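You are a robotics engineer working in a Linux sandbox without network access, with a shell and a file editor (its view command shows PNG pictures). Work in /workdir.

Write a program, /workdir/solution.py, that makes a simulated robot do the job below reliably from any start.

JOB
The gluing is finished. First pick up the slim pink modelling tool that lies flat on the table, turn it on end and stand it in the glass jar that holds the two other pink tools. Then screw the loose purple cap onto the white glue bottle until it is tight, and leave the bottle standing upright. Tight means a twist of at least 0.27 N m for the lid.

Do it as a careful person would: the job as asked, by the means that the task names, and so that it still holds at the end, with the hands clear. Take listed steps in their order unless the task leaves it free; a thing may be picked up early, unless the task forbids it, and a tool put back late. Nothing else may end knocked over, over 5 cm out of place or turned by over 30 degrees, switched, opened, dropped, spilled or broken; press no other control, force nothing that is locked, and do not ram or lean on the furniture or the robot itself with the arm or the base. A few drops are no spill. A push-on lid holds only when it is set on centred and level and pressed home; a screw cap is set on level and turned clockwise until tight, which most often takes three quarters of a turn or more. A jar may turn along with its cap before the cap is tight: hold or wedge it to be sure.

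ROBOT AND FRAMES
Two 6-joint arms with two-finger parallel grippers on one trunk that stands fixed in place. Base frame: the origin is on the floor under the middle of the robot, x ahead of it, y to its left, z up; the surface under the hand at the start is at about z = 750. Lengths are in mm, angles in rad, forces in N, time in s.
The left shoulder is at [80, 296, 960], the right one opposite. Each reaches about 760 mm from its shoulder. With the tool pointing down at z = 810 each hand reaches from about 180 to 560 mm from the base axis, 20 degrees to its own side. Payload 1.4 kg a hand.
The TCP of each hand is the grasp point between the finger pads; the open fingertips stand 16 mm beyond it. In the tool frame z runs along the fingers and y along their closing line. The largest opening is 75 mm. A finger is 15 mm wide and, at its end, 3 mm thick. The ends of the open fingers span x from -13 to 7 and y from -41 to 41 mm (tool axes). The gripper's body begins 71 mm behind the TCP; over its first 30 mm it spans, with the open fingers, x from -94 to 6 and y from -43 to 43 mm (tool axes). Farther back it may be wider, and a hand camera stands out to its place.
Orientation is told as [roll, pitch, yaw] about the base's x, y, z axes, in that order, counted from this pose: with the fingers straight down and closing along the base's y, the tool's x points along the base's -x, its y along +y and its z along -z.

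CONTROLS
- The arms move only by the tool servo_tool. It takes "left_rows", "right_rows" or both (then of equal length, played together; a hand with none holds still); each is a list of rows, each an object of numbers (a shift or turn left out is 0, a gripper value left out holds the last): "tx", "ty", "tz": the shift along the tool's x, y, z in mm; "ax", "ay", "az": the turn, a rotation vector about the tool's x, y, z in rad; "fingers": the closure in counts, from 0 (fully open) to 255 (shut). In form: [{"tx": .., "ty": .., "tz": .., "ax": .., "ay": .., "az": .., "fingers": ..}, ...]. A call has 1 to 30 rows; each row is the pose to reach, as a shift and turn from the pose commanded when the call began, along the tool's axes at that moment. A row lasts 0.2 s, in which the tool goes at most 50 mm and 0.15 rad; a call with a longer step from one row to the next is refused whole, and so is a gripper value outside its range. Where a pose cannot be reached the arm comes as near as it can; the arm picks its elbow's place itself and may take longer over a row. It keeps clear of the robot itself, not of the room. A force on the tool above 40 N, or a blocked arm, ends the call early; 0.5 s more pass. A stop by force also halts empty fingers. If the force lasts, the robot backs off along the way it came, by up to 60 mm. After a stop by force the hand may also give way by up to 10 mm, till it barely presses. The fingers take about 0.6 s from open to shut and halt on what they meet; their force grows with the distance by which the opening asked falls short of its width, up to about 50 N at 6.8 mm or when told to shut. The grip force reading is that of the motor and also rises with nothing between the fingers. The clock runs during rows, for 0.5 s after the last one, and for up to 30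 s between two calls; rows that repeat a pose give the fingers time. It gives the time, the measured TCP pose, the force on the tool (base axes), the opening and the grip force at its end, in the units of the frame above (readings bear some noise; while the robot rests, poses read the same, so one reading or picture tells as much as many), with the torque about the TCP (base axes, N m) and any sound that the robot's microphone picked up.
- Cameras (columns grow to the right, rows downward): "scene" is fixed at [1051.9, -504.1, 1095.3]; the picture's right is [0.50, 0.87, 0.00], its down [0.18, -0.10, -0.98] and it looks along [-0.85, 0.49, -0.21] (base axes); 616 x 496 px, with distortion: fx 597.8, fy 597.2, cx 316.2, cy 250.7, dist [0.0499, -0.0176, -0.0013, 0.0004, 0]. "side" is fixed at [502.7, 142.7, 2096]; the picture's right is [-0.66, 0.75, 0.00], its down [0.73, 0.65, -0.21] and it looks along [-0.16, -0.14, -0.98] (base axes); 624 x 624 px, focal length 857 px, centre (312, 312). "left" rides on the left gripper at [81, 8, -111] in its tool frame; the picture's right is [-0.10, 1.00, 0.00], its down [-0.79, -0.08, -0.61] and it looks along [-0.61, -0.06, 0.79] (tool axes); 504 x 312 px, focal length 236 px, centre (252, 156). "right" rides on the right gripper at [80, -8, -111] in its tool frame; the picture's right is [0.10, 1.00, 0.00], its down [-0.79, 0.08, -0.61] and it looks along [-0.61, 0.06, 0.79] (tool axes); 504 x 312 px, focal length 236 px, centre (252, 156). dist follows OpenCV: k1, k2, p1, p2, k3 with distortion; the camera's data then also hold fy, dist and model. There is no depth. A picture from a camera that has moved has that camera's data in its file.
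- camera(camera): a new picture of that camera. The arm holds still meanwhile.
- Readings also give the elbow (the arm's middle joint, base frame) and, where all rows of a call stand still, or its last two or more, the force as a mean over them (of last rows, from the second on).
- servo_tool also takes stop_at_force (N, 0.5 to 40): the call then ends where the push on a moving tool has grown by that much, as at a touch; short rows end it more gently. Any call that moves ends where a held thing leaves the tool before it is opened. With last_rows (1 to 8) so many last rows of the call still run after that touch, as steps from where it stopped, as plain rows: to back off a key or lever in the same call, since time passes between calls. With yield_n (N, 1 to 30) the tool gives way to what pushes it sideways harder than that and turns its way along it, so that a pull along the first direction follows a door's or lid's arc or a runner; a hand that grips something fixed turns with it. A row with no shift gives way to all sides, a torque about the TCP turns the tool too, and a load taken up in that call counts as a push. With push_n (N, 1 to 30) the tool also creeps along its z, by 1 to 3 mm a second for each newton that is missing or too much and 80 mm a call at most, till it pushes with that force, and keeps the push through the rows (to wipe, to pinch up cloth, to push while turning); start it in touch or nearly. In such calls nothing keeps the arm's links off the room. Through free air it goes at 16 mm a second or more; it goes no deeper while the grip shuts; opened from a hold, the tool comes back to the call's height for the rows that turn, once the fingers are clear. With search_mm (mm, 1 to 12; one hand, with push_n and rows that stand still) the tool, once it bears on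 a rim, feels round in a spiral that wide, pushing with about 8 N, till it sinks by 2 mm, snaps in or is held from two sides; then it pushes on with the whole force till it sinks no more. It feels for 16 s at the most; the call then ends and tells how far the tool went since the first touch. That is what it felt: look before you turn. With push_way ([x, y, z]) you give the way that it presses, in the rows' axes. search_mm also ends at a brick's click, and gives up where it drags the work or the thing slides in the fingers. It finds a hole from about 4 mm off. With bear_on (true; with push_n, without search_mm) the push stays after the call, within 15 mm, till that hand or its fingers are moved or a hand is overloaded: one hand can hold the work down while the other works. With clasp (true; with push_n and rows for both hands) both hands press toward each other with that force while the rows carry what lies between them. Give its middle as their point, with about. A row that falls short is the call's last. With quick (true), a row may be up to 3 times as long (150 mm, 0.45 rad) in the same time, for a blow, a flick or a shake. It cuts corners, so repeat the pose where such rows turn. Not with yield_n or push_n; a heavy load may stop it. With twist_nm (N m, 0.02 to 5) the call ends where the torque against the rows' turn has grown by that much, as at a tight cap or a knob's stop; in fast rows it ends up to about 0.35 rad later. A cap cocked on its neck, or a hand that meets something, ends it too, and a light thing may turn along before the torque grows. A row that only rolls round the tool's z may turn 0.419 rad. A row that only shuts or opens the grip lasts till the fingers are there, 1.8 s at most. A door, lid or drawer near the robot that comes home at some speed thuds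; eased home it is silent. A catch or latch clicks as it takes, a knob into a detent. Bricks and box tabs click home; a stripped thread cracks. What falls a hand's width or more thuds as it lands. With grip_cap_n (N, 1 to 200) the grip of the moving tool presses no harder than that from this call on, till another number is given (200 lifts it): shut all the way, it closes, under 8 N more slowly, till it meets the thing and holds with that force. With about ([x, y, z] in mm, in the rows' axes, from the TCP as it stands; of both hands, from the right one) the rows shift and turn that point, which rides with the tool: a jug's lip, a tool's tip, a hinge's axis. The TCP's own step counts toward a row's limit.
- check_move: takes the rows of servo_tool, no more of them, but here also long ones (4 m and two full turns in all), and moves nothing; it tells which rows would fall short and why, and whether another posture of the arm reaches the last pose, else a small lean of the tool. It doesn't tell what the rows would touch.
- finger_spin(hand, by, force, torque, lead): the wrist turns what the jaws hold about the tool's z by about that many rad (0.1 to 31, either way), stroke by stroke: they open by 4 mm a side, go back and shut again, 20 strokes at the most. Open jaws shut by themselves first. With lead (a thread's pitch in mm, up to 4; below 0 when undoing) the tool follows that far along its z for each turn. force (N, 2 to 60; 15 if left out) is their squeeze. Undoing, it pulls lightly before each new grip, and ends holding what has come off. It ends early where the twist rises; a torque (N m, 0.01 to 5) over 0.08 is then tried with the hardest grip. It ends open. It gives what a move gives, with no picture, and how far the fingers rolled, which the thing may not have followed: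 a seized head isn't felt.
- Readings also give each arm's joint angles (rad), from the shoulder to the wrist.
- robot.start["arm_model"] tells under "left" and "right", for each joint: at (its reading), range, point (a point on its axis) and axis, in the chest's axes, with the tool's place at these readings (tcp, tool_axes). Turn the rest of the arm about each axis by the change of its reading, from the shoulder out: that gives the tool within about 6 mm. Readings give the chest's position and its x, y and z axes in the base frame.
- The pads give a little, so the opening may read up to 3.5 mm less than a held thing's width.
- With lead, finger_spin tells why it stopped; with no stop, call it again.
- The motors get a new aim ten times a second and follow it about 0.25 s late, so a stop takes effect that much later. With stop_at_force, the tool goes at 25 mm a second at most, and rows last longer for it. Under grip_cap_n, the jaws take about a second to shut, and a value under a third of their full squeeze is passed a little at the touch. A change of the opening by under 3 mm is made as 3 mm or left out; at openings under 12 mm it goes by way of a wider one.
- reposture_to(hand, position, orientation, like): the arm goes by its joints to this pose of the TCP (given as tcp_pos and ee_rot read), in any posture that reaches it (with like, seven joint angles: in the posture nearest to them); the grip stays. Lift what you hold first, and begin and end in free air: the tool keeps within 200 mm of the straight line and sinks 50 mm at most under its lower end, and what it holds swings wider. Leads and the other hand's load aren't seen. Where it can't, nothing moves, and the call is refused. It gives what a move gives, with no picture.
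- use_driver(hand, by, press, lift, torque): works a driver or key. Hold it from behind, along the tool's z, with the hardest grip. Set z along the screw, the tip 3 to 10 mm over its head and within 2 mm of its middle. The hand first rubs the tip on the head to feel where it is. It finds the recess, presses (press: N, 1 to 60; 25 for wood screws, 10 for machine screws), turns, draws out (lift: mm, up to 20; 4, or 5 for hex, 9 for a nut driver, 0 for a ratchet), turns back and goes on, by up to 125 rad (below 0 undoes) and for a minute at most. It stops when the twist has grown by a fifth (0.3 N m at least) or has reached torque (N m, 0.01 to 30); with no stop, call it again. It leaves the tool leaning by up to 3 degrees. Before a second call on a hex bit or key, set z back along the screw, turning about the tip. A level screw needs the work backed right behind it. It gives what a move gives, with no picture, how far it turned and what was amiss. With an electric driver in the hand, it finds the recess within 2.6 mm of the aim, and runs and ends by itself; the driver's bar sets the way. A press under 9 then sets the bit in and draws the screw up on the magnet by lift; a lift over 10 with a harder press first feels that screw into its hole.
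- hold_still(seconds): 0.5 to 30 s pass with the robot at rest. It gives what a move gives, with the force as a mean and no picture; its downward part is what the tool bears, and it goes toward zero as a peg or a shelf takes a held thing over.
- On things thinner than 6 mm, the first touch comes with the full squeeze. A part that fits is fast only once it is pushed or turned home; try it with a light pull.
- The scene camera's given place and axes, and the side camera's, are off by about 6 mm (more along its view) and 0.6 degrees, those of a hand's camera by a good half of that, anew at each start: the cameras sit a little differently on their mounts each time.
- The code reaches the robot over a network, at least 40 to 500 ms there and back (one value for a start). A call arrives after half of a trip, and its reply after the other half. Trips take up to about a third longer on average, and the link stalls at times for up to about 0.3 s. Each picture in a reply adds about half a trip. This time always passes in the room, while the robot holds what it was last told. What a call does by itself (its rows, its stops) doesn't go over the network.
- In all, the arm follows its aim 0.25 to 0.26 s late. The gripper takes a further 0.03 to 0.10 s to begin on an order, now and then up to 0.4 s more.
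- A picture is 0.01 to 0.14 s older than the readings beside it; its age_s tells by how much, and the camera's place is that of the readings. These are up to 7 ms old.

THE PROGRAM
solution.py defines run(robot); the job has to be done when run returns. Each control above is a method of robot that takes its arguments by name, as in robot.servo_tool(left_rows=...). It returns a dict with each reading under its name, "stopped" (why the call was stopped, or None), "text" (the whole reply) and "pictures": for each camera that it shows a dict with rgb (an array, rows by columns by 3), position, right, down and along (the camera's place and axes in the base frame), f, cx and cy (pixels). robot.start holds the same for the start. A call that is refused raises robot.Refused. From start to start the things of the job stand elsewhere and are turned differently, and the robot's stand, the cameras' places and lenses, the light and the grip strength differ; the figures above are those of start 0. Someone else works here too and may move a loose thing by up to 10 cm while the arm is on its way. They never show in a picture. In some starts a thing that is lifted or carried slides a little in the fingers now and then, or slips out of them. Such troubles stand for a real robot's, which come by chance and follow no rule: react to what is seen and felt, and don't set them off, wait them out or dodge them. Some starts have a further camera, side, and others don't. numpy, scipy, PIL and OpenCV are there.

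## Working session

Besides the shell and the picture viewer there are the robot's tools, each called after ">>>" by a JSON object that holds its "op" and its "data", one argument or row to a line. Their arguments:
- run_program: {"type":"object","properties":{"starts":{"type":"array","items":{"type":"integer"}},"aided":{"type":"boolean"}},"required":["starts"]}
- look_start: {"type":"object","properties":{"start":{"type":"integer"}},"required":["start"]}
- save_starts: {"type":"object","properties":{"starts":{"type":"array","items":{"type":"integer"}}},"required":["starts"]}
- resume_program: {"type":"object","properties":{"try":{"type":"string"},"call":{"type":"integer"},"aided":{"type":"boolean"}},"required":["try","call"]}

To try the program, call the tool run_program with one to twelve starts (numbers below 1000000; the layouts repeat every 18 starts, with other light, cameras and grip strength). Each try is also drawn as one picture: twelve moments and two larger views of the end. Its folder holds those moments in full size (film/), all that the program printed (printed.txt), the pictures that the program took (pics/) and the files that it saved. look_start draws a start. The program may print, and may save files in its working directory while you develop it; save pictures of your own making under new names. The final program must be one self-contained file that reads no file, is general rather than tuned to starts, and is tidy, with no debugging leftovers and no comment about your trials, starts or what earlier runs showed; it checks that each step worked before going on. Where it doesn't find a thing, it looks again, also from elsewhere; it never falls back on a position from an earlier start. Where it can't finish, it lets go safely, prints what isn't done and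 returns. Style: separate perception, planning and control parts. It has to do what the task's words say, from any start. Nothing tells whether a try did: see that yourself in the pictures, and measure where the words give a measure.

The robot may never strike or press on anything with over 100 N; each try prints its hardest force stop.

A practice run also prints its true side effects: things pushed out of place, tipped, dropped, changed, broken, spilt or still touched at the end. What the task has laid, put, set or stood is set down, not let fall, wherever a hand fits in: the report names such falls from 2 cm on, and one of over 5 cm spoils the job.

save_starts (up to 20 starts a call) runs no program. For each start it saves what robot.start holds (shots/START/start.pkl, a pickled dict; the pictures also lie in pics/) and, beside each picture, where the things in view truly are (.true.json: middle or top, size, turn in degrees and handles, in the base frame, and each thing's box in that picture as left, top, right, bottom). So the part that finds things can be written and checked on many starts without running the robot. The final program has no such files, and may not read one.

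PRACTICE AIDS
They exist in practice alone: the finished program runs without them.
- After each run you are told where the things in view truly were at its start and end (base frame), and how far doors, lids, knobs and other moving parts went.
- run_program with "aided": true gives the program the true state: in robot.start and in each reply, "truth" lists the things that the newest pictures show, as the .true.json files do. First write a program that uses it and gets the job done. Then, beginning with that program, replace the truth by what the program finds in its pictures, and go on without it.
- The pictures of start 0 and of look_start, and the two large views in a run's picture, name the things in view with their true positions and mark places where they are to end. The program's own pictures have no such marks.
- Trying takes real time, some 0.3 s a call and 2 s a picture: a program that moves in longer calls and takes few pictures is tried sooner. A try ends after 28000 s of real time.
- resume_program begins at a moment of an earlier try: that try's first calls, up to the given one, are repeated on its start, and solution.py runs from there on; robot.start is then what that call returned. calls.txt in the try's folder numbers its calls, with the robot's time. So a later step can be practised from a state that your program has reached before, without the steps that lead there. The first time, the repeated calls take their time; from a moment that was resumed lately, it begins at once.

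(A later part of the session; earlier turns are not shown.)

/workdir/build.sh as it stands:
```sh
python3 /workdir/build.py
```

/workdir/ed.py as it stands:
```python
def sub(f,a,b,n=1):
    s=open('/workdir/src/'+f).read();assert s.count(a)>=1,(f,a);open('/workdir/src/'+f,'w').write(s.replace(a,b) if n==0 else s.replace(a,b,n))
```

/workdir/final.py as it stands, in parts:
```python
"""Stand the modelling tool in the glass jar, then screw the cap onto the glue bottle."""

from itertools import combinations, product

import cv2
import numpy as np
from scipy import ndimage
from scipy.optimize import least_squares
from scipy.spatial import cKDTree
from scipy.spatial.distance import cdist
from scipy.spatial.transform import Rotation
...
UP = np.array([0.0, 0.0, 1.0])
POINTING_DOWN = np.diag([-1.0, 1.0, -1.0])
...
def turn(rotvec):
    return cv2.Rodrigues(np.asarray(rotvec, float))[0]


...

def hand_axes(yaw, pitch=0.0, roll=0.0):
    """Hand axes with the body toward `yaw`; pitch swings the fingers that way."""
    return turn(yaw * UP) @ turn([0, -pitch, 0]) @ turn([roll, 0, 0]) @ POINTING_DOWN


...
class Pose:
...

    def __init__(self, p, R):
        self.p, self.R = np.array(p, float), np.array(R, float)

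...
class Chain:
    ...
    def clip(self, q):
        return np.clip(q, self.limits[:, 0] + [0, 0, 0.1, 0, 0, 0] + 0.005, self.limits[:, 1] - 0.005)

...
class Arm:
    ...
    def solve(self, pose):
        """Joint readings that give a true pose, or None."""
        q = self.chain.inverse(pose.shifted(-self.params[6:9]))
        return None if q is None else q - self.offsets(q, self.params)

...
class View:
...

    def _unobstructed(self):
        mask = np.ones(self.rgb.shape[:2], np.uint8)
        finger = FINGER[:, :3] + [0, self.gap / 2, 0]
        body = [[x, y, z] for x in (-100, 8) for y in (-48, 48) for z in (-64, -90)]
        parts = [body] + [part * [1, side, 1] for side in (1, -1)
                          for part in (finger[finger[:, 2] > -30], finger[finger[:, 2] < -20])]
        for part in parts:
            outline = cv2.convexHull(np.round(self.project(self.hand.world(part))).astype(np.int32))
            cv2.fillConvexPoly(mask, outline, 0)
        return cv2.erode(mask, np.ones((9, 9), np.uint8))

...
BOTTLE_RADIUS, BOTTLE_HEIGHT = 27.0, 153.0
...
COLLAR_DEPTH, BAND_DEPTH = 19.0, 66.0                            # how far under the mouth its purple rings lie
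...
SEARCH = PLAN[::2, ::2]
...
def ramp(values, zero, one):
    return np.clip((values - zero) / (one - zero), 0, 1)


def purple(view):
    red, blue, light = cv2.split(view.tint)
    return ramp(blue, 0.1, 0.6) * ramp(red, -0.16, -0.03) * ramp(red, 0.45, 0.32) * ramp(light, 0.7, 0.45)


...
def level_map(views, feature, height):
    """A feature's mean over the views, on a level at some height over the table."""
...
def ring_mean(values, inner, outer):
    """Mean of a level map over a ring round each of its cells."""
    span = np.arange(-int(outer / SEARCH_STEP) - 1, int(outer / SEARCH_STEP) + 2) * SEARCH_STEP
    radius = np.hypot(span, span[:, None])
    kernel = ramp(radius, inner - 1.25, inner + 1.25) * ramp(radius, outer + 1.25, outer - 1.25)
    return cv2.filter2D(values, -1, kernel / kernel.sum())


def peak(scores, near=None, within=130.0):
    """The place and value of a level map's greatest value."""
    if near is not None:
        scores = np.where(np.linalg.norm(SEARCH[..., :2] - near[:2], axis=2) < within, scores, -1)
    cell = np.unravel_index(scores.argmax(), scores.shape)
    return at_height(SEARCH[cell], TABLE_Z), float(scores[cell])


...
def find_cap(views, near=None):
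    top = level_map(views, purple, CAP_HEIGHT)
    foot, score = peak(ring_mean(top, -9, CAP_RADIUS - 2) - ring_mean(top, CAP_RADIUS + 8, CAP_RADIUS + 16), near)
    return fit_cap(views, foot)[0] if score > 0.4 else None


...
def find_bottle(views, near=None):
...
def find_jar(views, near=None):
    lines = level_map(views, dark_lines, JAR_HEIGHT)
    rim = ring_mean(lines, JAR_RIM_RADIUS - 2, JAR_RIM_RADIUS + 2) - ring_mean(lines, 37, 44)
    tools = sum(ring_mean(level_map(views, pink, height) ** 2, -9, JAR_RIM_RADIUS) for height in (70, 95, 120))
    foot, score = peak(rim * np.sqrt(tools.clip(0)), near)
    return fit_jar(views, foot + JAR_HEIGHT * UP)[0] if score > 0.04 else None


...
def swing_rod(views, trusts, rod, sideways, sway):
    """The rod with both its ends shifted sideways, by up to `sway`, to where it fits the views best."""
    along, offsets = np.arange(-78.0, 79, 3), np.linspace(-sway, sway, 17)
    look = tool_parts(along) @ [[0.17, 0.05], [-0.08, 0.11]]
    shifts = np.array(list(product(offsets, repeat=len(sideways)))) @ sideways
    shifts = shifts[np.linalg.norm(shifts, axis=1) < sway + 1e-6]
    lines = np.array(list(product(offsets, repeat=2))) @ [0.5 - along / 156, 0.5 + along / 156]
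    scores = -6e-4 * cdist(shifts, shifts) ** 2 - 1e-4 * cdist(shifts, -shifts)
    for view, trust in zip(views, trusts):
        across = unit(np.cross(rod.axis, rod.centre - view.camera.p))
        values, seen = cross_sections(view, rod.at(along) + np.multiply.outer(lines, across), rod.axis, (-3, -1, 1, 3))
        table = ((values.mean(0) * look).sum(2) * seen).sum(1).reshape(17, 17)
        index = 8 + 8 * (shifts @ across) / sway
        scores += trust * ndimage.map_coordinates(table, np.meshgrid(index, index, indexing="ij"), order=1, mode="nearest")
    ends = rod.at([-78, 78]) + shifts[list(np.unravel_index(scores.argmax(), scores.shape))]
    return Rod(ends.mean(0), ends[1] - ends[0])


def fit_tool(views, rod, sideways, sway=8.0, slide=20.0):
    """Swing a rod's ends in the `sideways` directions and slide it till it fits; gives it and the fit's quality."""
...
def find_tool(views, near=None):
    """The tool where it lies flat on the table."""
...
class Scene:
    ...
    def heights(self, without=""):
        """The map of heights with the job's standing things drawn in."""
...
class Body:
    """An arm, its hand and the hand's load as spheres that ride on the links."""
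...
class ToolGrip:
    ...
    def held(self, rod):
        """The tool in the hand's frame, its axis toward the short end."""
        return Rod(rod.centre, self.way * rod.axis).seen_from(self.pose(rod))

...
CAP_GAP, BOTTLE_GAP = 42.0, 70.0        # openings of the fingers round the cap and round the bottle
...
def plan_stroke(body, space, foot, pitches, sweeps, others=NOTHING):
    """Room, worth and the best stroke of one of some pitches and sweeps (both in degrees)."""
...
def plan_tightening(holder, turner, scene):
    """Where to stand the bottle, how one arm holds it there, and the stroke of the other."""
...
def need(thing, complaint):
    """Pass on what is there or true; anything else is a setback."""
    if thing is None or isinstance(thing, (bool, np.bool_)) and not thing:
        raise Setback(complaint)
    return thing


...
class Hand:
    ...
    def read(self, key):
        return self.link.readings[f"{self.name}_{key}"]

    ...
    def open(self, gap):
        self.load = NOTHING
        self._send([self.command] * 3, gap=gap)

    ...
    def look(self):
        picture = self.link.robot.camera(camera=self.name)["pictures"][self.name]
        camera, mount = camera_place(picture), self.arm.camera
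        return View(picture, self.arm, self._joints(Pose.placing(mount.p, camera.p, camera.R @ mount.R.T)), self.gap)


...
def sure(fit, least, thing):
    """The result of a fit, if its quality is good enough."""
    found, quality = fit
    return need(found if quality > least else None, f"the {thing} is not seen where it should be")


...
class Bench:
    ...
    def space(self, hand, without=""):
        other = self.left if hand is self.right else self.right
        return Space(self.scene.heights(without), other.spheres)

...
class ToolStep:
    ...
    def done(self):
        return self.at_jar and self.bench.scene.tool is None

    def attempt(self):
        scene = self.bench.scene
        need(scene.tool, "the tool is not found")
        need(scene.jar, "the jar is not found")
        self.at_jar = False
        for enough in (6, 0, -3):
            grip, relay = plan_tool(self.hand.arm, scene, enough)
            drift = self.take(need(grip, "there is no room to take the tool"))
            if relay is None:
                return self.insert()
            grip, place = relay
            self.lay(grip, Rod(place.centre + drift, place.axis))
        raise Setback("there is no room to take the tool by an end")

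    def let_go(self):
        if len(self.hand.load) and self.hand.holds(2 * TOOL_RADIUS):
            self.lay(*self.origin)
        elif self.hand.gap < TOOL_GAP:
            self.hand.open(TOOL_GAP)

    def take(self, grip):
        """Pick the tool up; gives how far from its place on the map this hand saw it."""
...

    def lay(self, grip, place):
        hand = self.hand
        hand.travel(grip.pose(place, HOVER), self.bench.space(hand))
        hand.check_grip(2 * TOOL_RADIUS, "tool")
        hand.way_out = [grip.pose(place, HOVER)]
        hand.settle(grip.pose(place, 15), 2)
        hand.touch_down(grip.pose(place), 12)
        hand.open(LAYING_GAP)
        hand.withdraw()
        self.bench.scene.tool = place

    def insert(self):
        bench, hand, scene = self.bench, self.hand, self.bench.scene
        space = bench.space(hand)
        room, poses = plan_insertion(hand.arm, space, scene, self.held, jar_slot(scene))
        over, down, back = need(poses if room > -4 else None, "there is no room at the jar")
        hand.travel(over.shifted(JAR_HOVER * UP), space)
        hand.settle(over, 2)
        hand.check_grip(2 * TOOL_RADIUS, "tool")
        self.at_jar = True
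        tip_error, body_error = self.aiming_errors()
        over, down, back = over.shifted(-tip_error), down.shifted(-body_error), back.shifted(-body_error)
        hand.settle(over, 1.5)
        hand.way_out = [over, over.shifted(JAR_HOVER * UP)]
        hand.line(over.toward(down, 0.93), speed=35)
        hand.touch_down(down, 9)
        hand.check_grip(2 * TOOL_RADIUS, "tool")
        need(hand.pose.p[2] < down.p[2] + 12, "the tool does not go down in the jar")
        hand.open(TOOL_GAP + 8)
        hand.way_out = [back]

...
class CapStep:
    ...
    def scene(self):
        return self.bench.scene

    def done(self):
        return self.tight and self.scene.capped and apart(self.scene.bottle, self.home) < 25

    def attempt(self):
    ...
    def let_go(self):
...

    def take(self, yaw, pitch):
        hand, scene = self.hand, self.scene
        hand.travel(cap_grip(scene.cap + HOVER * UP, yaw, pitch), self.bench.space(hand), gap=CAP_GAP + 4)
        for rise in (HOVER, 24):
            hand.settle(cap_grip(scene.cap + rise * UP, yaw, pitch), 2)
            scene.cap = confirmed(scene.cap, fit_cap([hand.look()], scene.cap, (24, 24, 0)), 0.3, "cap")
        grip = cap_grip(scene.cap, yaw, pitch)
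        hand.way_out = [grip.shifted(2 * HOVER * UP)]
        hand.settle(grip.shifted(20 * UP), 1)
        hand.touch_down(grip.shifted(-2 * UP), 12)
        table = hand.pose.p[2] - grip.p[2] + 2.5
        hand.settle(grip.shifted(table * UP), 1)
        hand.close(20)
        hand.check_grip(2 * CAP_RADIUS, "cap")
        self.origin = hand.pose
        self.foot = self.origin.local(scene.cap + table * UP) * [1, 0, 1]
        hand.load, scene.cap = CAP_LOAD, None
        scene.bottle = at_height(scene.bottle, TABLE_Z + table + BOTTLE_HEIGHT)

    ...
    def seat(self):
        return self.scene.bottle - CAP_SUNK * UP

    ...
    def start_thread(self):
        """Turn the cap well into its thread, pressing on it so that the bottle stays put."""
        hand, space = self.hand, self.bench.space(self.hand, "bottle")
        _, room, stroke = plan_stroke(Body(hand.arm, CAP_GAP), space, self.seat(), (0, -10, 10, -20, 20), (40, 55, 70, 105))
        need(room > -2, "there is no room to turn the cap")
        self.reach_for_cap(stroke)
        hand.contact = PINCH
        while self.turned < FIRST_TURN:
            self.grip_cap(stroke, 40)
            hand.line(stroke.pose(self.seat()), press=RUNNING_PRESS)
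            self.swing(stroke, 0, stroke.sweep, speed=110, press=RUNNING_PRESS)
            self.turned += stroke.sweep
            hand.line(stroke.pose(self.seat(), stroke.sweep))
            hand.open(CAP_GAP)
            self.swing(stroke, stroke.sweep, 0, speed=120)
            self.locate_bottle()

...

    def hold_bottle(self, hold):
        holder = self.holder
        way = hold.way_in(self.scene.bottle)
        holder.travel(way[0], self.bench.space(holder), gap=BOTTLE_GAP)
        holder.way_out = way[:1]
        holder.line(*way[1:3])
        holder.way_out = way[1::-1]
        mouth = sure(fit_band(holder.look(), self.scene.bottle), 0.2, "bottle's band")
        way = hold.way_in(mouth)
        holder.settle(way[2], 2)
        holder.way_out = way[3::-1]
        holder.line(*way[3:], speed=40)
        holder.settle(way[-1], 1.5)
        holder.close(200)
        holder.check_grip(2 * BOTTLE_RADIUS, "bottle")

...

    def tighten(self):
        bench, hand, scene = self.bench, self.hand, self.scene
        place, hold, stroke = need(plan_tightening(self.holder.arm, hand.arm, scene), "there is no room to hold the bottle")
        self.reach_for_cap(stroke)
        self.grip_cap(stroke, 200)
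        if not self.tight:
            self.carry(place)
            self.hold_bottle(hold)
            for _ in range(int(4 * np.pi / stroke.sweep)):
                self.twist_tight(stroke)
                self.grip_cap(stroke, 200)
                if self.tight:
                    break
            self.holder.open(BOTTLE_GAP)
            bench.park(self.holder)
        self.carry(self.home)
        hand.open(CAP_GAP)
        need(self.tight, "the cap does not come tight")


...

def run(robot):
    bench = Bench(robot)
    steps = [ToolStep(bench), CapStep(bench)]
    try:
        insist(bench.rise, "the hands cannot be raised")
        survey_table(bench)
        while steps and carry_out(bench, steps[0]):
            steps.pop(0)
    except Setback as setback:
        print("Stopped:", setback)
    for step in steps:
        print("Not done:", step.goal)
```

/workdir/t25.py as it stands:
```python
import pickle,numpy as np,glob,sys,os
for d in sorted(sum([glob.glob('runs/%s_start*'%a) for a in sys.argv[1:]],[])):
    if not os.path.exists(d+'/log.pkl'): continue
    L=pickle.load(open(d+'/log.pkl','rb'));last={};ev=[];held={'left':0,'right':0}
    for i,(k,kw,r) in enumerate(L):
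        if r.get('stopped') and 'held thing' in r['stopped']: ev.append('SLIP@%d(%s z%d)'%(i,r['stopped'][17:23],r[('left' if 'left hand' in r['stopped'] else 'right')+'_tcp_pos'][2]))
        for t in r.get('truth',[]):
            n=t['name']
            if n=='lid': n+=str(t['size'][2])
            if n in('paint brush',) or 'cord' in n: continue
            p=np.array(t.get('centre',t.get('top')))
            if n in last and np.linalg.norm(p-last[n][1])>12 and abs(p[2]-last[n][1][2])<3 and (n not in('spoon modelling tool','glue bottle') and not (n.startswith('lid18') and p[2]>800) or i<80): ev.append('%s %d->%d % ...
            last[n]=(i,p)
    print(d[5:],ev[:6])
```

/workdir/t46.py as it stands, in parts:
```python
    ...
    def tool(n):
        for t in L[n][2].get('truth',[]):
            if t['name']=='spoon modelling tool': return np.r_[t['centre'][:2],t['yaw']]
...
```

```bash
cd /workdir && cp -r src src_bak_031 && for s in 114 115 119 120 121 122 123 124 125 126; do echo "== $s"; grep -E "plan|errors|insertion|pick|run |tighten|tw |\{" runs/031_start$s/full.txt | cut -c1-230; grep -c dab runs/031_start$s/full.txt; done
```

```text
== 114
68 plan [-19.5   8.5   6.3   9.1  10.9] [  1 -30  10  -6] [-26. -60.   0.]
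88 plan [5.6 5.6] [ 1. 36. -3. -6.] None
98 insertion room 19.73
108 errors [-13.5  -1.1   0.9] [-9.3 -2.1  0.6] [ 1.  -0.6 -1.4]
187 pick [ -20. -100.  115.]
219 run 20.62 [  0.  15. 105.]
246 tighten [  0. -96.   0.] [10.1 12.6 10.1] [ 60.8 -20.   75.   30. ]
289 tw 0.10/-0.04 0.08/-0.07 0.07/-0.01 0.12/0.01 0.05/-0.02 0.07/-0.01 0.09/-0.00 0.14/0.04 0.07/0.06 0.05/-0.02
304 tw 0.11/-0.06 0.06/0.06 0.11/0.04 0.24/0.13 0.31/0.15 0.34/0.19 0.39/0.22 0.48/0.30 0.54/0.36 0.53/0.40
{'tool': [0.96, 0.97, 0.97, 0.96, 0.86], 'jar': [0.58], 'cap': [0.74, 0.71, 0.75], 'bottle': [0.66], "bottle's mouth": [0.84], 'capped bottle': [0.37, 0.42, 0.44, 0.4, 0.64, 0.67], "bottle's band": [0.38]}
5
== 115
68 plan [-2.8  7.6  5.7  7.6 10. ] [  1 -36  20  -6] [-14.  26.  10.]
88 plan [4.6 4.6] [-1. 36. -9.  6.] None
103 insertion room 22.29
112 errors [-13.7  -6.9   2.7] [-9.1 -4.4  2.7] [ 0.   -0.98 -0.36]
188 pick [ -20. -105.  110.]
230 run 25.18 [  0. -30. 105.]
262 tighten [ -32. -128.    0.] [ 8.1 13.   8.1] [ 64.8 -20.   80.   30. ]
313 tw 0.15/0.05 0.07/-0.03 0.05/-0.05 0.08/-0.02 0.05/-0.00 0.11/0.01 0.08/-0.04 0.10/-0.02 0.05/0.01 0.06/-0.00
331 tw 0.10/0.01 0.14/0.01 0.21/0.03 0.22/0.12 0.30/0.23 0.33/0.22 0.44/0.26 0.43/0.33 0.54/0.38 0.55/0.39
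{'tool': [0.97, 0.97, 0.97, 0.97, 0.89], 'jar': [0.48], 'cap': [0.79, 0.77, 0.84], 'bottle': [0.68], "bottle's mouth": [0.88], 'capped bottle': [0.33, 0.33, 0.38, 0.38, 0.7, 0.67], "bottle's band": [0.38]}
2
== 119
68 plan [-35.4   7.1   5.4   7.8   7.6] [  1 -30  20  -6] [-24. -66.   0.]
86 plan [5.1 5.1] [ 1. 36. -3. -6.] None
96 insertion room 8.33
107 errors [ 8.3 -1.8  2.1] [ 1.9 -1.1  1.9] [ 0.9 -1.1 -1.3]
185 pick [  0. -85. -90.]
244 run 36.04 [  0.  30. 105.]
268 tighten [-40. -56.   0.] [13.8 13.7 13.7] [ 61.7 -20.   70.   20. ]
309 tw 0.08/-0.02 0.08/-0.01 0.12/-0.06 0.05/0.05 0.08/-0.00 0.09/-0.01
321 tw 0.09/-0.02 0.09/0.01 0.08/-0.02 0.13/0.01 0.16/0.02 0.20/0.11
335 tw 0.27/0.09 0.32/0.15 0.41/0.18 0.39/0.29 0.49/0.40 0.57/0.41
{'tool': [0.96, 0.95, 0.97, 0.96, 0.91], 'jar': [0.45], 'cap': [0.7, 0.63, 0.48], 'bottle': [0.49], "bottle's mouth": [0.86], 'capped bottle': [0.43, 0.44, 0.43, 0.33, 0.73, 0.72], "bottle's band": [0.39]}
29
== 120
68 plan [ 0.7  7.8  5.9  6.2 11.2] [  1 -30  10 -12] [-26. -60.   0.]
87 plan [5.7 5.7] [  1.  36.  -3. -12.] None
96 insertion room 18.93
104 errors [ 2.2 -2.9 -4. ] [-3.4 -3.2 -4.3] [0.3 1.4 1.1]
179 pick [ -10. -110. -140.]
206 run 23.21 [  0.  15. 105.]
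240 tighten [ -16. -128.    0.] [12.2 13.1 12.2] [ 75. -20.  80.  20.]
289 tw 0.04/-0.03 0.09/0.01 0.07/0.08 0.04/-0.01 0.08/-0.02 0.06/-0.04
300 tw 0.08/0.03 0.08/0.03 0.04/-0.01 0.08/0.08 0.12/-0.01 0.22/0.08
311 tw 0.20/0.06 0.27/0.22 0.37/0.25 0.43/0.35 0.52/0.36 0.38/0.24
322 tw 0.32/0.22 0.46/0.37 0.56/0.42
{'tool': [0.97, 0.97, 0.96, 0.97, 0.86], 'jar': [0.53], 'cap': [0.75, 0.7, 0.64], 'bottle': [0.55], "bottle's mouth": [0.79], 'capped bottle': [0.37, 0.4, 0.42, 0.37, 0.73, 0.73], "bottle's band": [0.39]}
3
== 121
68 plan [-22.6   7.3   5.5   8.8   6.8] [  1 -36  10  -6] [-10.  26.  16.]
85 plan [5. 5.] [-1. 36. -3.  6.] None
99 insertion room 19.17
108 errors [-10.9  -3.2 -15.2] [ -8.1  -3.4 -15.3] [-0.8  1.5 -0.9]
183 pick [  0. -80. -80.]
218 run 20.9 [  0. -10. 105.]
248 tighten [-24. -56.   0.] [11.1 14.4 11.1] [ 61.2 -30.   80.   30. ]
293 tw 0.08/0.02 0.06/-0.04 0.08/-0.04 0.05/-0.01 0.10/-0.01 0.12/-0.00 0.12/0.02 0.10/0.03 0.12/0.03 0.10/-0.02
306 tw 0.07/-0.04 0.14/0.02 0.17/0.06 0.25/0.09 0.32/0.18 0.36/0.22 0.38/0.27 0.51/0.32 0.56/0.38
{'tool': [0.96, 0.97, 0.97, 0.97, 0.86], 'jar': [0.55], 'cap': [0.6, 0.57, 0.51], 'bottle': [0.53], "bottle's mouth": [0.88], 'capped bottle': [0.38, 0.39, 0.51, 0.47, 0.75, 0.75], "bottle's band": [0.38]}
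6
== 122
68 plan [-29.    8.    5.9   8.8  11.2] [  1 -36  10  -6] [-30. -60.   0.]
84 plan [4.2 4.2] [ 1. 36. -3. -6.] None
98 insertion room 7.25
107 errors [-5.2 -1.3 -0.8] [-2.8 -1.3 -0.8] [ 0.5   0.   -0.68]
182 pick [ -20. -100.  110.]
218 run 29.77 [  0.   5. 105.]
250 tighten [-32. -72.   0.] [13.  13.7 13. ] [ 68.2 -20.   75.   20. ]
282 tw 0.07/-0.00 0.07/-0.00 0.07/0.06 0.08/0.02 0.02/0.07 0.09/0.03
292 tw 0.06/-0.05 0.04/-0.02 0.05/-0.05 0.13/0.01 0.07/0.06 0.19/0.04
302 tw 0.24/0.13 0.27/0.19 0.36/0.22 0.45/0.27 0.46/0.34 0.55/0.36
310 tw 0.41/0.27 0.53/0.40
{'tool': [0.96, 0.96, 0.97, 0.96, 0.91], 'jar': [0.59], 'cap': [0.85, 0.83, 0.8], 'bottle': [0.79], "bottle's mouth": [0.89], 'capped bottle': [0.44, 0.46, 0.57, 0.51, 0.75, 0.74], "bottle's band": [0.36]}
2
== 123
68 plan [3.7 6.7 4.9 8.8 8.6] [  1 -36  10  -6] [-24. -60.   0.]
84 plan [2.5 2.5] [  1.  36.  -3. -12.] None
98 insertion room 19.75
107 errors [ 0.6 -5.6 -5. ] [-2.7 -4.  -5. ] [-0.6  1.4  0.6]
183 pick [   0.  -85. -140.]
219 run 29.14 [ 10. -35. 105.]
252 tighten [-32. -72.   0.] [12.7 13.7 12.7] [ 67.6 -20.   75.   20. ]
292 tw 0.04/0.06 0.08/-0.02 0.09/-0.00 0.07/-0.02 0.06/0.01 0.03/0.02
306 tw 0.05/0.07 0.07/0.10 0.09/0.01 0.07/-0.00 0.10/0.05 0.22/0.08
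320 tw 0.29/0.21 0.29/0.25 0.38/0.26 0.42/0.31 0.44/0.35 0.55/0.43
{'tool': [0.97, 0.95, 0.96, 0.96, 0.87], 'jar': [0.6], 'cap': [0.65, 0.63, 0.57], 'bottle': [0.55], "bottle's mouth": [0.92], 'capped bottle': [0.49, 0.48, 0.54, 0.48, 0.67, 0.64], "bottle's band": [0.41]}
4
== 124
68 plan [-32.2   7.6   6.1   6.2   6. ] [  1 -30  20  -6] [-24. -64.   0.]
88 plan [5. 5.] [  1.  36.  -3. -12.] None
99 insertion room 14.28
108 errors [ 3.5 -1.3  1.8] [-0.4 -2.3  1.6] [ 1.1 -2.1 -0.6]
183 pick [ -20.  -95. -105.]
220 run 41.55 [  0.  30. 105.]
252 tighten [-24. -80.   0.] [13.8 14.6 13.8] [ 59.9 -30.   80.   20. ]
287 tw 0.03/-0.08 0.07/-0.08 0.05/-0.00 0.05/-0.05 0.07/-0.04 0.07/-0.00
301 tw 0.03/-0.01 0.08/-0.00 0.09/0.01 0.08/-0.04 0.12/0.03 0.21/0.08
315 tw 0.26/0.12 0.30/0.16 0.36/0.20 0.43/0.25 0.49/0.33 0.56/0.39
{'tool': [0.96, 0.95, 0.97, 0.96, 0.91], 'jar': [0.53], 'cap': [0.8, 0.77, 0.51], 'bottle': [0.67], "bottle's mouth": [0.8], 'capped bottle': [0.49, 0.5, 0.43, 0.39, 0.75, 0.74], "bottle's band": [0.42]}
7
== 125
68 plan [-11.9   9.7   7.4   8.8  11.2] [  1 -36  10  -6] [-14.  20.  10.]
87 plan [10.1 10.1] [-1. 36. -3.  6.] None
103 insertion room 20.85
114 errors [-2.3 -2.5 -0.2] [-1.8 -1.6 -0.2] [ 0.92 -0.12 -0.42]
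189 pick [ -20. -100.  105.]
234 run 21.9 [  0. -35. 105.]
265 tighten [  -8. -104.    0.] [15.5 13.1 13.1] [ 65. -20.  80.  30.]
313 tw 0.04/0.01 0.06/-0.05 0.05/0.01 0.04/-0.03 0.02/-0.01 0.13/-0.02 0.04/0.02 0.08/-0.02 0.06/-0.00 0.03/-0.00
331 tw 0.08/0.01 0.07/0.06 0.17/0.09 0.26/0.17 0.32/0.19 0.34/0.23 0.40/0.28 0.47/0.35 0.53/0.39 0.56/0.45
{'tool': [0.96, 0.96, 0.97, 0.97, 0.84], 'jar': [0.53], 'cap': [0.85, 0.84, 0.78], 'bottle': [0.73], "bottle's mouth": [0.92], 'capped bottle': [0.4, 0.39, 0.49, 0.49, 0.72, 0.72], "bottle's band": [0.38]}
11
== 126
68 plan [-23.8   6.2   4.3   7.6  10.5] [  1 -36  20  -6] [-14.  24.  10.]
88 plan [4.3 4.3] [-1. 36. -9. 12.] None
97 insertion room 25.08
106 errors [-11.2  -0.7  -0.6] [-6.8 -1.  -0.8] [ 0.62  0.3  -1.  ]
181 pick [-10. -95. -90.]
232 run 32.09 [  0. -20. 105.]
256 tighten [  -8. -120.    0.] [14.5 13.7 13.7] [ 61.7 -30.   85.   30. ]
313 tw 0.03/0.02 0.07/-0.06 0.06/-0.00 0.11/-0.00 0.09/-0.03 0.07/-0.03 0.03/-0.03 0.07/-0.03 0.07/-0.04 0.06/0.01
328 tw 0.07/-0.02 0.08/-0.00 0.18/0.07 0.21/0.12 0.26/0.20 0.34/0.27 0.43/0.28 0.47/0.32 0.54/0.34 0.59/0.38
{'tool': [0.96, 0.96, 0.97, 0.97, 0.87], 'jar': [0.61], 'cap': [0.76, 0.74, 0.55], 'bottle': [0.55], "bottle's mouth": [0.81], 'capped bottle': [0.5, 0.53, 0.56, 0.44, 0.74, 0.73], "bottle's band": [0.38]}
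18
```

View /workdir/runs/031_start120/film.png

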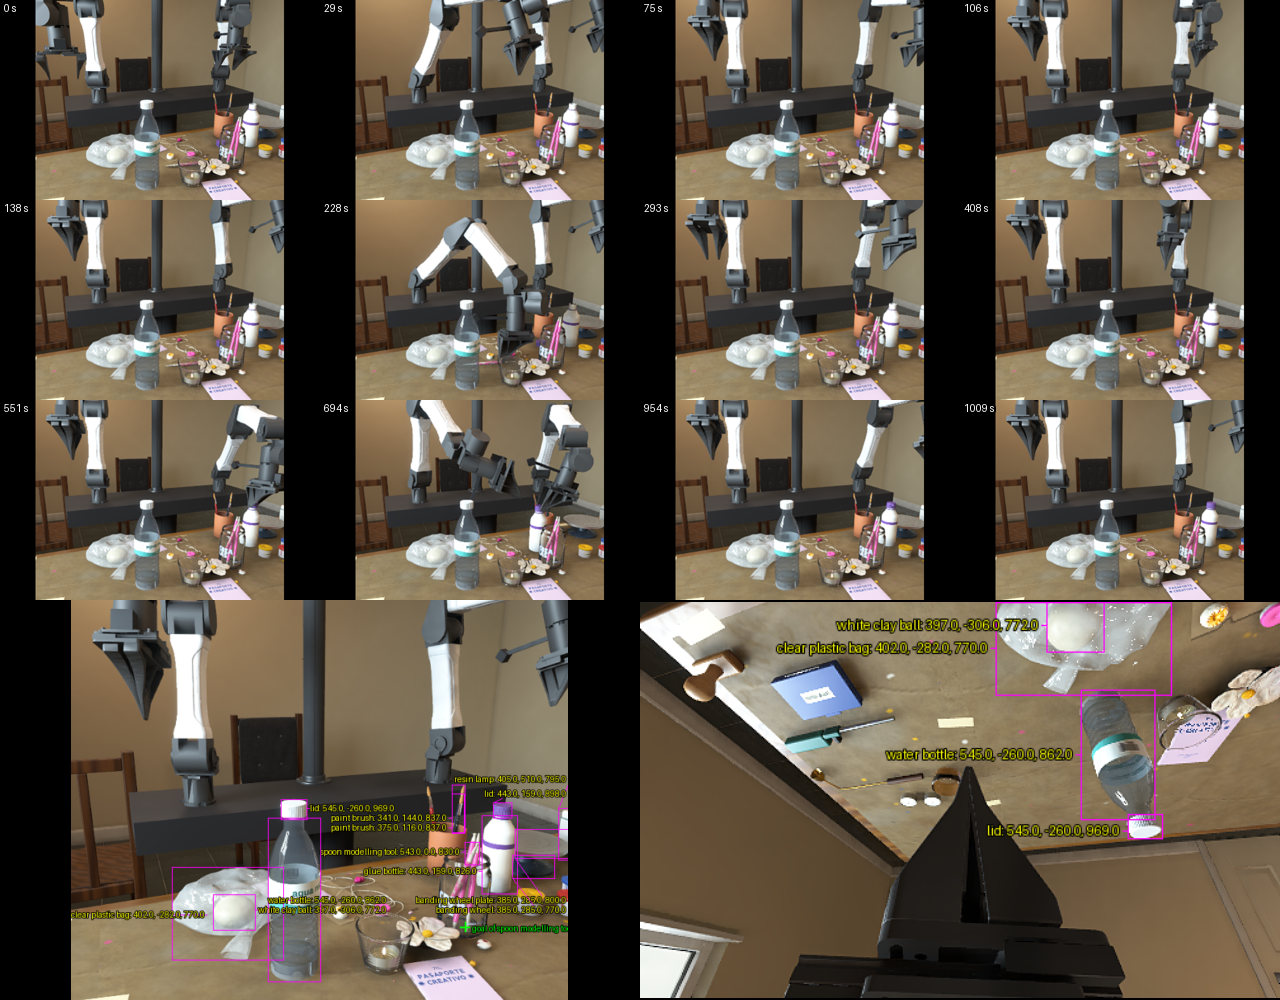

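```bash
cd /workdir && OMP_NUM_THREADS=1 python3 t25.py 031 2>&1 | tail -20; cat build.py; awk 'length>120 {print FILENAME": "FNR": "length": "$0}' final.py; python3 - <<'EOF'
import ast,re,collections
src=open('/workdir/final.py').read()
t=ast.parse(src)
names=collections.Counter(re.findall(r'[A-Za-z_][A-Za-z_0-9]*',src))
defs=set()
for n in ast.walk(t):
    if isinstance(n,(ast.FunctionDef,ast.ClassDef)): defs.add(n.name)
    if isinstance(n,ast.Name) and isinstance(n.ctx,ast.Store): defs.add(n.id)
    if isinstance(n,ast.Attribute) and isinstance(n.ctx,ast.Store): defs.add(n.attr)
    if isinstance(n,ast.alias): defs.add(n.asname or n.name)
print([d for d in defs if names[d]<2])
# unused locals / args
for f in ast.walk(t):
    if isinstance(f,ast.FunctionDef):
        st={n.id for n in ast.walk(f) if isinstance(n,ast.Name) and isinstance(n.ctx,ast.Store)}|{a.arg for a in f.args.args}
        ld={n.id for n in ast.walk(f) if isinstance(n,ast.Name) and isinstance(n.ctx,ast.Load)}
        u=st-ld-{'_','self'}
        if u: print(f.name,u)
EOF
```

```text
031_start114 []
031_start115 []
031_start119 []
031_start120 []
031_start121 []
031_start122 []
031_start123 ['spoon modelling tool 77->78 [-26. -58.   2.]']
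031_start124 []
031_start125 []
031_start126 []
import glob,re
parts=[open(f).read().strip('\n') for f in sorted(glob.glob('/workdir/src/*.py'))]
text='\n\n\n'.join(parts)+'\n'
open('/workdir/sol.py','w').write(text)
clean='\n'.join(l for l in text.split('\n') if not re.match(r'\s*(log\(|DBG)',l) and not l.endswith('#dev'))
open('/workdir/final.py','w').write(re.sub(r'\n{4,}','\n\n\n',clean))
final.py: 634: 127:         return [(purple(view), np.array([face + (rise - BAND_DEPTH) * UP for rise in (-7, -3, 3, 7)]), (-0.3, 0.3, 0.3, -0.3)),
final.py: 635: 128:                 (purple(view), np.array([sides * (BOTTLE_RADIUS + d) - BAND_DEPTH * UP for d in (-width, width)]), (0.4, -0.4))]
final.py: 648: 122:     stripes = (ring_mean(level_map(views, purple_lines, BOTTLE_HEIGHT - BAND_DEPTH), BOTTLE_RADIUS - 3, BOTTLE_RADIUS + 3)
final.py: 719: 123:         scores += trust * ndimage.map_coordinates(table, np.meshgrid(index, index, indexing="ij"), order=1, mode="nearest")
final.py: 823: 122:     contrast = np.linalg.norm(cv2.GaussianBlur(image.astype(np.float32), (0, 0), 0.7) - cv2.medianBlur(image, 21), axis=2)
final.py: 1571: 121:         """Go through some poses and down to the last; tells whether the hand stays short of it, bearing on something."""
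final.py: 1592: 123:         goal = need(self.arm.solve(goal) if isinstance(goal, Pose) else goal, f"the {self.name} arm does not reach a pose")
final.py: 1728: 121:             scene.tool = sure(fit_tool([hand.look()], scene.tool, [np.cross(UP, scene.tool.axis)], 10, 15), 0.85, "tool")
final.py: 1914: 124:         _, room, stroke = plan_stroke(Body(hand.arm, CAP_GAP), space, self.seat(), (0, -10, 10, -20, 20), (40, 55, 70, 105))
final.py: 1975: 124:         place, hold, stroke = need(plan_tightening(self.holder.arm, hand.arm, scene), "there is no room to hold the bottle")
[]
```

```bash
cd /workdir && cat > /tmp/edit.py <<'EOF'
import sys; sys.path.insert(0,'/workdir')
from ed import sub
sub('22_things.py','''        return [(purple(view), np.array([face + (rise - BAND_DEPTH) * UP for rise in (-7, -3, 3, 7)]), (-0.3, 0.3, 0.3, -0.3)),
                (purple(view), np.array([sides * (BOTTLE_RADIUS + d) - BAND_DEPTH * UP for d in (-width, width)]), (0.4, -0.4))]
''','''        stripes = np.array([face + rise * UP for rise in (-7, -3, 3, 7)]) - BAND_DEPTH * UP
        ends = np.array([sides * (BOTTLE_RADIUS + d) for d in (-width, width)]) - BAND_DEPTH * UP
        return [(purple(view), stripes, (-0.3, 0.3, 0.3, -0.3)), (purple(view), ends, (0.4, -0.4))]
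''')
sub('22_things.py','''    stripes = (ring_mean(level_map(views, purple_lines, BOTTLE_HEIGHT - BAND_DEPTH), BOTTLE_RADIUS - 3, BOTTLE_RADIUS + 3)
               + ring_mean(level_map(views, purple_lines, BOTTLE_HEIGHT - COLLAR_DEPTH), 12, 17))
''','''    band, collar = (level_map(views, purple_lines, BOTTLE_HEIGHT - depth) for depth in (BAND_DEPTH, COLLAR_DEPTH))
    stripes = ring_mean(band, BOTTLE_RADIUS - 3, BOTTLE_RADIUS + 3) + ring_mean(collar, 12, 17)
''')
sub('22_things.py','''        index = 8 + 8 * (shifts @ across) / sway
        scores += trust * ndimage.map_coordinates(table, np.meshgrid(index, index, indexing="ij"), order=1, mode="nearest")
''','''        cells = np.meshgrid(*[8 + 8 * (shifts @ across) / sway] * 2, indexing="ij")
        scores += trust * ndimage.map_coordinates(table, cells, order=1, mode="nearest")
''')
sub('23_heights.py','''    contrast = np.linalg.norm(cv2.GaussianBlur(image.astype(np.float32), (0, 0), 0.7) - cv2.medianBlur(image, 21), axis=2)
    return cv2.dilate(ramp(contrast, 6, 14), np.ones((3, 3), np.uint8))
''','''    contrast = cv2.GaussianBlur(image.astype(np.float32), (0, 0), 0.7) - cv2.medianBlur(image, 21)
    return cv2.dilate(ramp(np.linalg.norm(contrast, axis=2), 6, 14), np.ones((3, 3), np.uint8))
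''')
sub('40_control.py','''"""Go through some poses and down to the last; tells whether the hand stays short of it, bearing on something."""''',
'''"""Go through some poses and down to the last; tells whether something holds the hand up short of it."""''')
sub('40_control.py','''        goal = need(self.arm.solve(goal) if isinstance(goal, Pose) else goal, f"the {self.name} arm does not reach a pose")
''','''        if isinstance(goal, Pose):
            goal = need(self.arm.solve(goal), f"the {self.name} arm does not reach a pose")
''')
sub('50_job.py','''            scene.tool = sure(fit_tool([hand.look()], scene.tool, [np.cross(UP, scene.tool.axis)], 10, 15), 0.85, "tool")
''','''            fit = fit_tool([hand.look()], scene.tool, [np.cross(UP, scene.tool.axis)], 10, 15)
            scene.tool = sure(fit, 0.85, "tool")
''')
sub('51_cap.py','''        hand, space = self.hand, self.bench.space(self.hand, "bottle")
        _, room, stroke = plan_stroke(Body(hand.arm, CAP_GAP), space, self.seat(), (0, -10, 10, -20, 20), (40, 55, 70, 105))
''','''        hand, space = self.hand, self.bench.space(self.hand, "bottle")
        body = Body(hand.arm, CAP_GAP)
        _, room, stroke = plan_stroke(body, space, self.seat(), (0, -10, 10, -20, 20), (40, 55, 70, 105))
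''')
sub('51_cap.py','''        place, hold, stroke = need(plan_tightening(self.holder.arm, hand.arm, scene), "there is no room to hold the bottle")
''','''        plan = plan_tightening(self.holder.arm, hand.arm, scene)
        place, hold, stroke = need(plan, "there is no room to hold the bottle")
''')
EOF
python3 /tmp/edit.py && sh build.sh && awk 'length>120 {print FILENAME": "FNR": "length": "$0}' final.py; grep -n "near" final.py | head -20; grep -n "^# " final.py; python3 -c "import final"
```

```text
539:def peak(scores, near=None, within=130.0):
541:    if near is not None:
542:        scores = np.where(np.linalg.norm(SEARCH[..., :2] - near[:2], axis=2) < within, scores, -1)
591:def find_cap(views, near=None):
593:    foot, score = peak(ring_mean(top, -9, CAP_RADIUS - 2) - ring_mean(top, CAP_RADIUS + 8, CAP_RADIUS + 16), near)
648:def find_bottle(views, near=None):
652:    foot, score = peak(stripes * body, near)
664:def find_jar(views, near=None):
668:    foot, score = peak(rim * np.sqrt(tools.clip(0)), near)
720:        scores += trust * ndimage.map_coordinates(table, cells, order=1, mode="nearest")
743:def find_tool(views, near=None):
751:        found.append((*peak(cv2.filter2D(np.sqrt(ridge), -1, kernel), near), angle))
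829:    """Cells of thin things that rise from tall solids: nearly every view shows something there."""
1184:    """A nearly upright place in the jar that is clear of the other tools and leans away from them."""
1196:    """The hand pose, pointing toward `yaw`, that has the held tool at a nearly upright place."""
1226:    """Grips near either end of the tool, each with what it costs at the jar."""
1366:    """A way for a nearly level hand to take the bottle round its body."""
19:# ---------------------------------------------------------------------------
20:# Geometry and kinematics
21:# ---------------------------------------------------------------------------
229:# ---------------------------------------------------------------------------
230:# Perception: pictures from the hands, and calibration of the arms from them
231:# ---------------------------------------------------------------------------
465:# ---------------------------------------------------------------------------
466:# Perception: the things of the job
467:# ---------------------------------------------------------------------------
757:# ---------------------------------------------------------------------------
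758:# Perception: the heights of everything else
759:# ---------------------------------------------------------------------------
961:# ---------------------------------------------------------------------------
962:# Planning: the shapes of the arms, the free space, and routes through it
963:# ---------------------------------------------------------------------------
972:# the finger on the +y side when shut: at each z, how far it reaches along -x and along +y
1091:# ---------------------------------------------------------------------------
1092:# Planning: where to look from
1093:# ---------------------------------------------------------------------------
1095:# bearing from the arm's base toward the other side, radius, height, outward tilt, twist, finger gap
1146:# ---------------------------------------------------------------------------
1147:# Planning: the modelling tool
1148:# ---------------------------------------------------------------------------
1288:# ---------------------------------------------------------------------------
1289:# Planning: the cap and the bottle
1290:# ---------------------------------------------------------------------------
1424:# ---------------------------------------------------------------------------
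1425:# Control: one arm
1426:# ---------------------------------------------------------------------------
1620:# ---------------------------------------------------------------------------
1621:# Control: the job
1622:# ---------------------------------------------------------------------------
```

```bash
cd /workdir && cat > /tmp/edit.py <<'EOF'
import sys; sys.path.insert(0,'/workdir')
from ed import sub
sub('22_things.py','''def peak(scores, near=None, within=130.0):
    """The place and value of a level map's greatest value."""
    if near is not None:
        scores = np.where(np.linalg.norm(SEARCH[..., :2] - near[:2], axis=2) < within, scores, -1)
''','''def peak(scores):
    """The place and value of a level map's greatest value."""
''')
sub('22_things.py','def find_cap(views, near=None):','def find_cap(views):')
sub('22_things.py','def find_bottle(views, near=None):','def find_bottle(views):')
sub('22_things.py','def find_jar(views, near=None):','def find_jar(views):')
sub('22_things.py','def find_tool(views, near=None):','def find_tool(views):')
sub('22_things.py','CAP_RADIUS + 16), near)','CAP_RADIUS + 16))')
sub('22_things.py','peak(stripes * body, near)','peak(stripes * body)')
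sub('22_things.py','peak(rim * np.sqrt(tools.clip(0)), near)','peak(rim * np.sqrt(tools.clip(0)))')
sub('22_things.py','-1, kernel), near), angle))','-1, kernel)), angle))')
EOF
python3 /tmp/edit.py && sh build.sh && python3 - <<'EOF'
import ast
src=open('/workdir/final.py').read()
t=ast.parse(src)
calls={}
for n in ast.walk(t):
    if isinstance(n,ast.Call):
        nm=n.func.id if isinstance(n.func,ast.Name) else getattr(n.func,'attr',None)
        calls.setdefault(nm,[]).append(n)
cls={}
for c in ast.walk(t):
    if isinstance(c,ast.ClassDef):
        for f in c.body:
            if isinstance(f,ast.FunctionDef): cls[f]=c.name
for f in ast.walk(t):
    if isinstance(f,ast.FunctionDef):
        a=[x.arg for x in f.args.args]
        if a[:1]==['self']: a=a[1:]
        nm=cls[f] if f.name=='__init__' else f.name
        d=a[len(a)-len(f.args.defaults):] if f.args.defaults else []
        for p in d:
            i=a.index(p)
            used=[len(c.args)>i or any(k.arg==p or k.arg is None for k in c.keywords) or any(isinstance(x,ast.Starred) for x in c.args) for c in calls.get(nm,[])]
            if not any(used): print('never passed',nm,p)
        if not ast.get_docstring(f) and f.end_lineno-f.lineno>7: print('  no doc',cls.get(f,''),f.name,f.end_lineno-f.lineno)
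EOF
```

```text
never passed hand_axes roll
never passed fine_sightings half
never passed facing count
never passed filled step
never passed route wanted
never passed straight step
  no doc  run 11
  no doc Chain __init__ 15
  no doc View _unobstructed 9
  no doc Bundle __init__ 9
  no doc Scene __init__ 21
  no doc Body __init__ 11
  no doc Hand __init__ 8
  no doc ToolStep attempt 12
  no doc ToolStep lay 9
  no doc ToolStep insert 18
  no doc CapStep attempt 11
  no doc CapStep let_go 10
  no doc CapStep take 17
  no doc CapStep hold_bottle 14
  no doc CapStep tighten 18
```

```bash
cd /workdir && cat > /tmp/edit.py <<'EOF'
import sys; sys.path.insert(0,'/workdir')
from ed import sub
sub('00_head.py','''"""Stand the modelling tool in the glass jar, then screw the cap onto the glue bottle."""
''','''"""Stand the modelling tool in the glass jar, then screw the cap onto the glue bottle.

Perception: both hand cameras survey the table. The pictures calibrate the arms, show the things of the job
and give a map of the heights of all else.
Planning: grips and routes are chosen for the most room on that map.
Control: each step is done with close looks and by touch, and is tried again until a new survey shows it done.

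Lengths are in mm and angles in rad, in the base frame, unless told otherwise.
"""
''')
sub('10_geometry.py','def hand_axes(yaw, pitch=0.0, roll=0.0):','def hand_axes(yaw, pitch):')
sub('10_geometry.py','turn([0, -pitch, 0]) @ turn([roll, 0, 0]) @ POINTING_DOWN','turn([0, -pitch, 0]) @ POINTING_DOWN')
sub('20_views.py','''    def _unobstructed(self):
''','''    def _unobstructed(self):
        """The pixels that the hand itself leaves free."""
''')
sub('50_job.py','''    def attempt(self):
        scene = self.bench.scene
''','''    def attempt(self):
        """Take the tool by an end, if need be after laying it where there is room, and stand it in the jar."""
        scene = self.bench.scene
''')
sub('50_job.py','''    def let_go(self):
''','''    def let_go(self):
        """Lay the tool back if it is still held."""
''')
sub('50_job.py','''    def lay(self, grip, place):
''','''    def lay(self, grip, place):
        """Lay the held tool flat on the table."""
''')
sub('50_job.py','''    def insert(self):
''','''    def insert(self):
        """Turn the held tool on end, aim it at the jar's mouth, and lower it in."""
''')
sub('51_cap.py','''    def attempt(self):
''','''    def attempt(self):
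        """Go on from whatever the last survey shows to be done already."""
''')
sub('51_cap.py','''    def let_go(self):
''','''    def let_go(self):
        """Set down the bottle or the cap if either is still held."""
''')
sub('51_cap.py','''    def take(self, yaw, pitch):
''','''    def take(self, yaw, pitch):
        """Grip the cap where it stands; a touch of the table tells the heights."""
''')
sub('51_cap.py','''    def hold_bottle(self, hold):
''','''    def hold_bottle(self, hold):
        """Take the bottle round its body, aiming by its purple band."""
''')
sub('51_cap.py','''    def tighten(self):
''','''    def tighten(self):
        """Stand the bottle where both hands reach it, turn the cap tight, and put the bottle back."""
''')
sub('52_run.py','''def run(robot):
''','''def run(robot):
    """Do both steps in their order, and tell what is left undone."""
''')
EOF
python3 /tmp/edit.py && sh build.sh && grep -n "hand_axes(" final.py && awk 'length>120 {print FILENAME": "FNR": "length": "$0}' final.py; grep -nE "log\(|DBG|truth|pickle|open\(" final.py | grep -v "np.log\|hand.open\|holder.open\|def open"; diff <(cat src_bak_031/*.py) <(cat src/*.py) | grep -c '^[<>]'
```

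```text
69:def hand_axes(yaw, pitch):
1116:    R = hand_axes(az, np.radians(tilt)) @ turn([0, 0, -inward * np.radians(twist)])
1173:        R = turn(np.radians(self.roll) * axis) @ hand_axes(azimuth(axis), np.radians(self.pitch))
1311:    R = hand_axes(yaw, pitch)
1376:        self.yaw, self.R, self.height = yaw, hand_axes(yaw, np.pi / 2 - tilt), height
1866:        hand, scene, R = self.hand, self.scene, hand_axes(yaw, pitch)
76
```

```bash
cd /workdir && cp final.py solution.py && cp final.py final_032.py && python3 -c "import solution; print('ok')"
```

```text
ok
```

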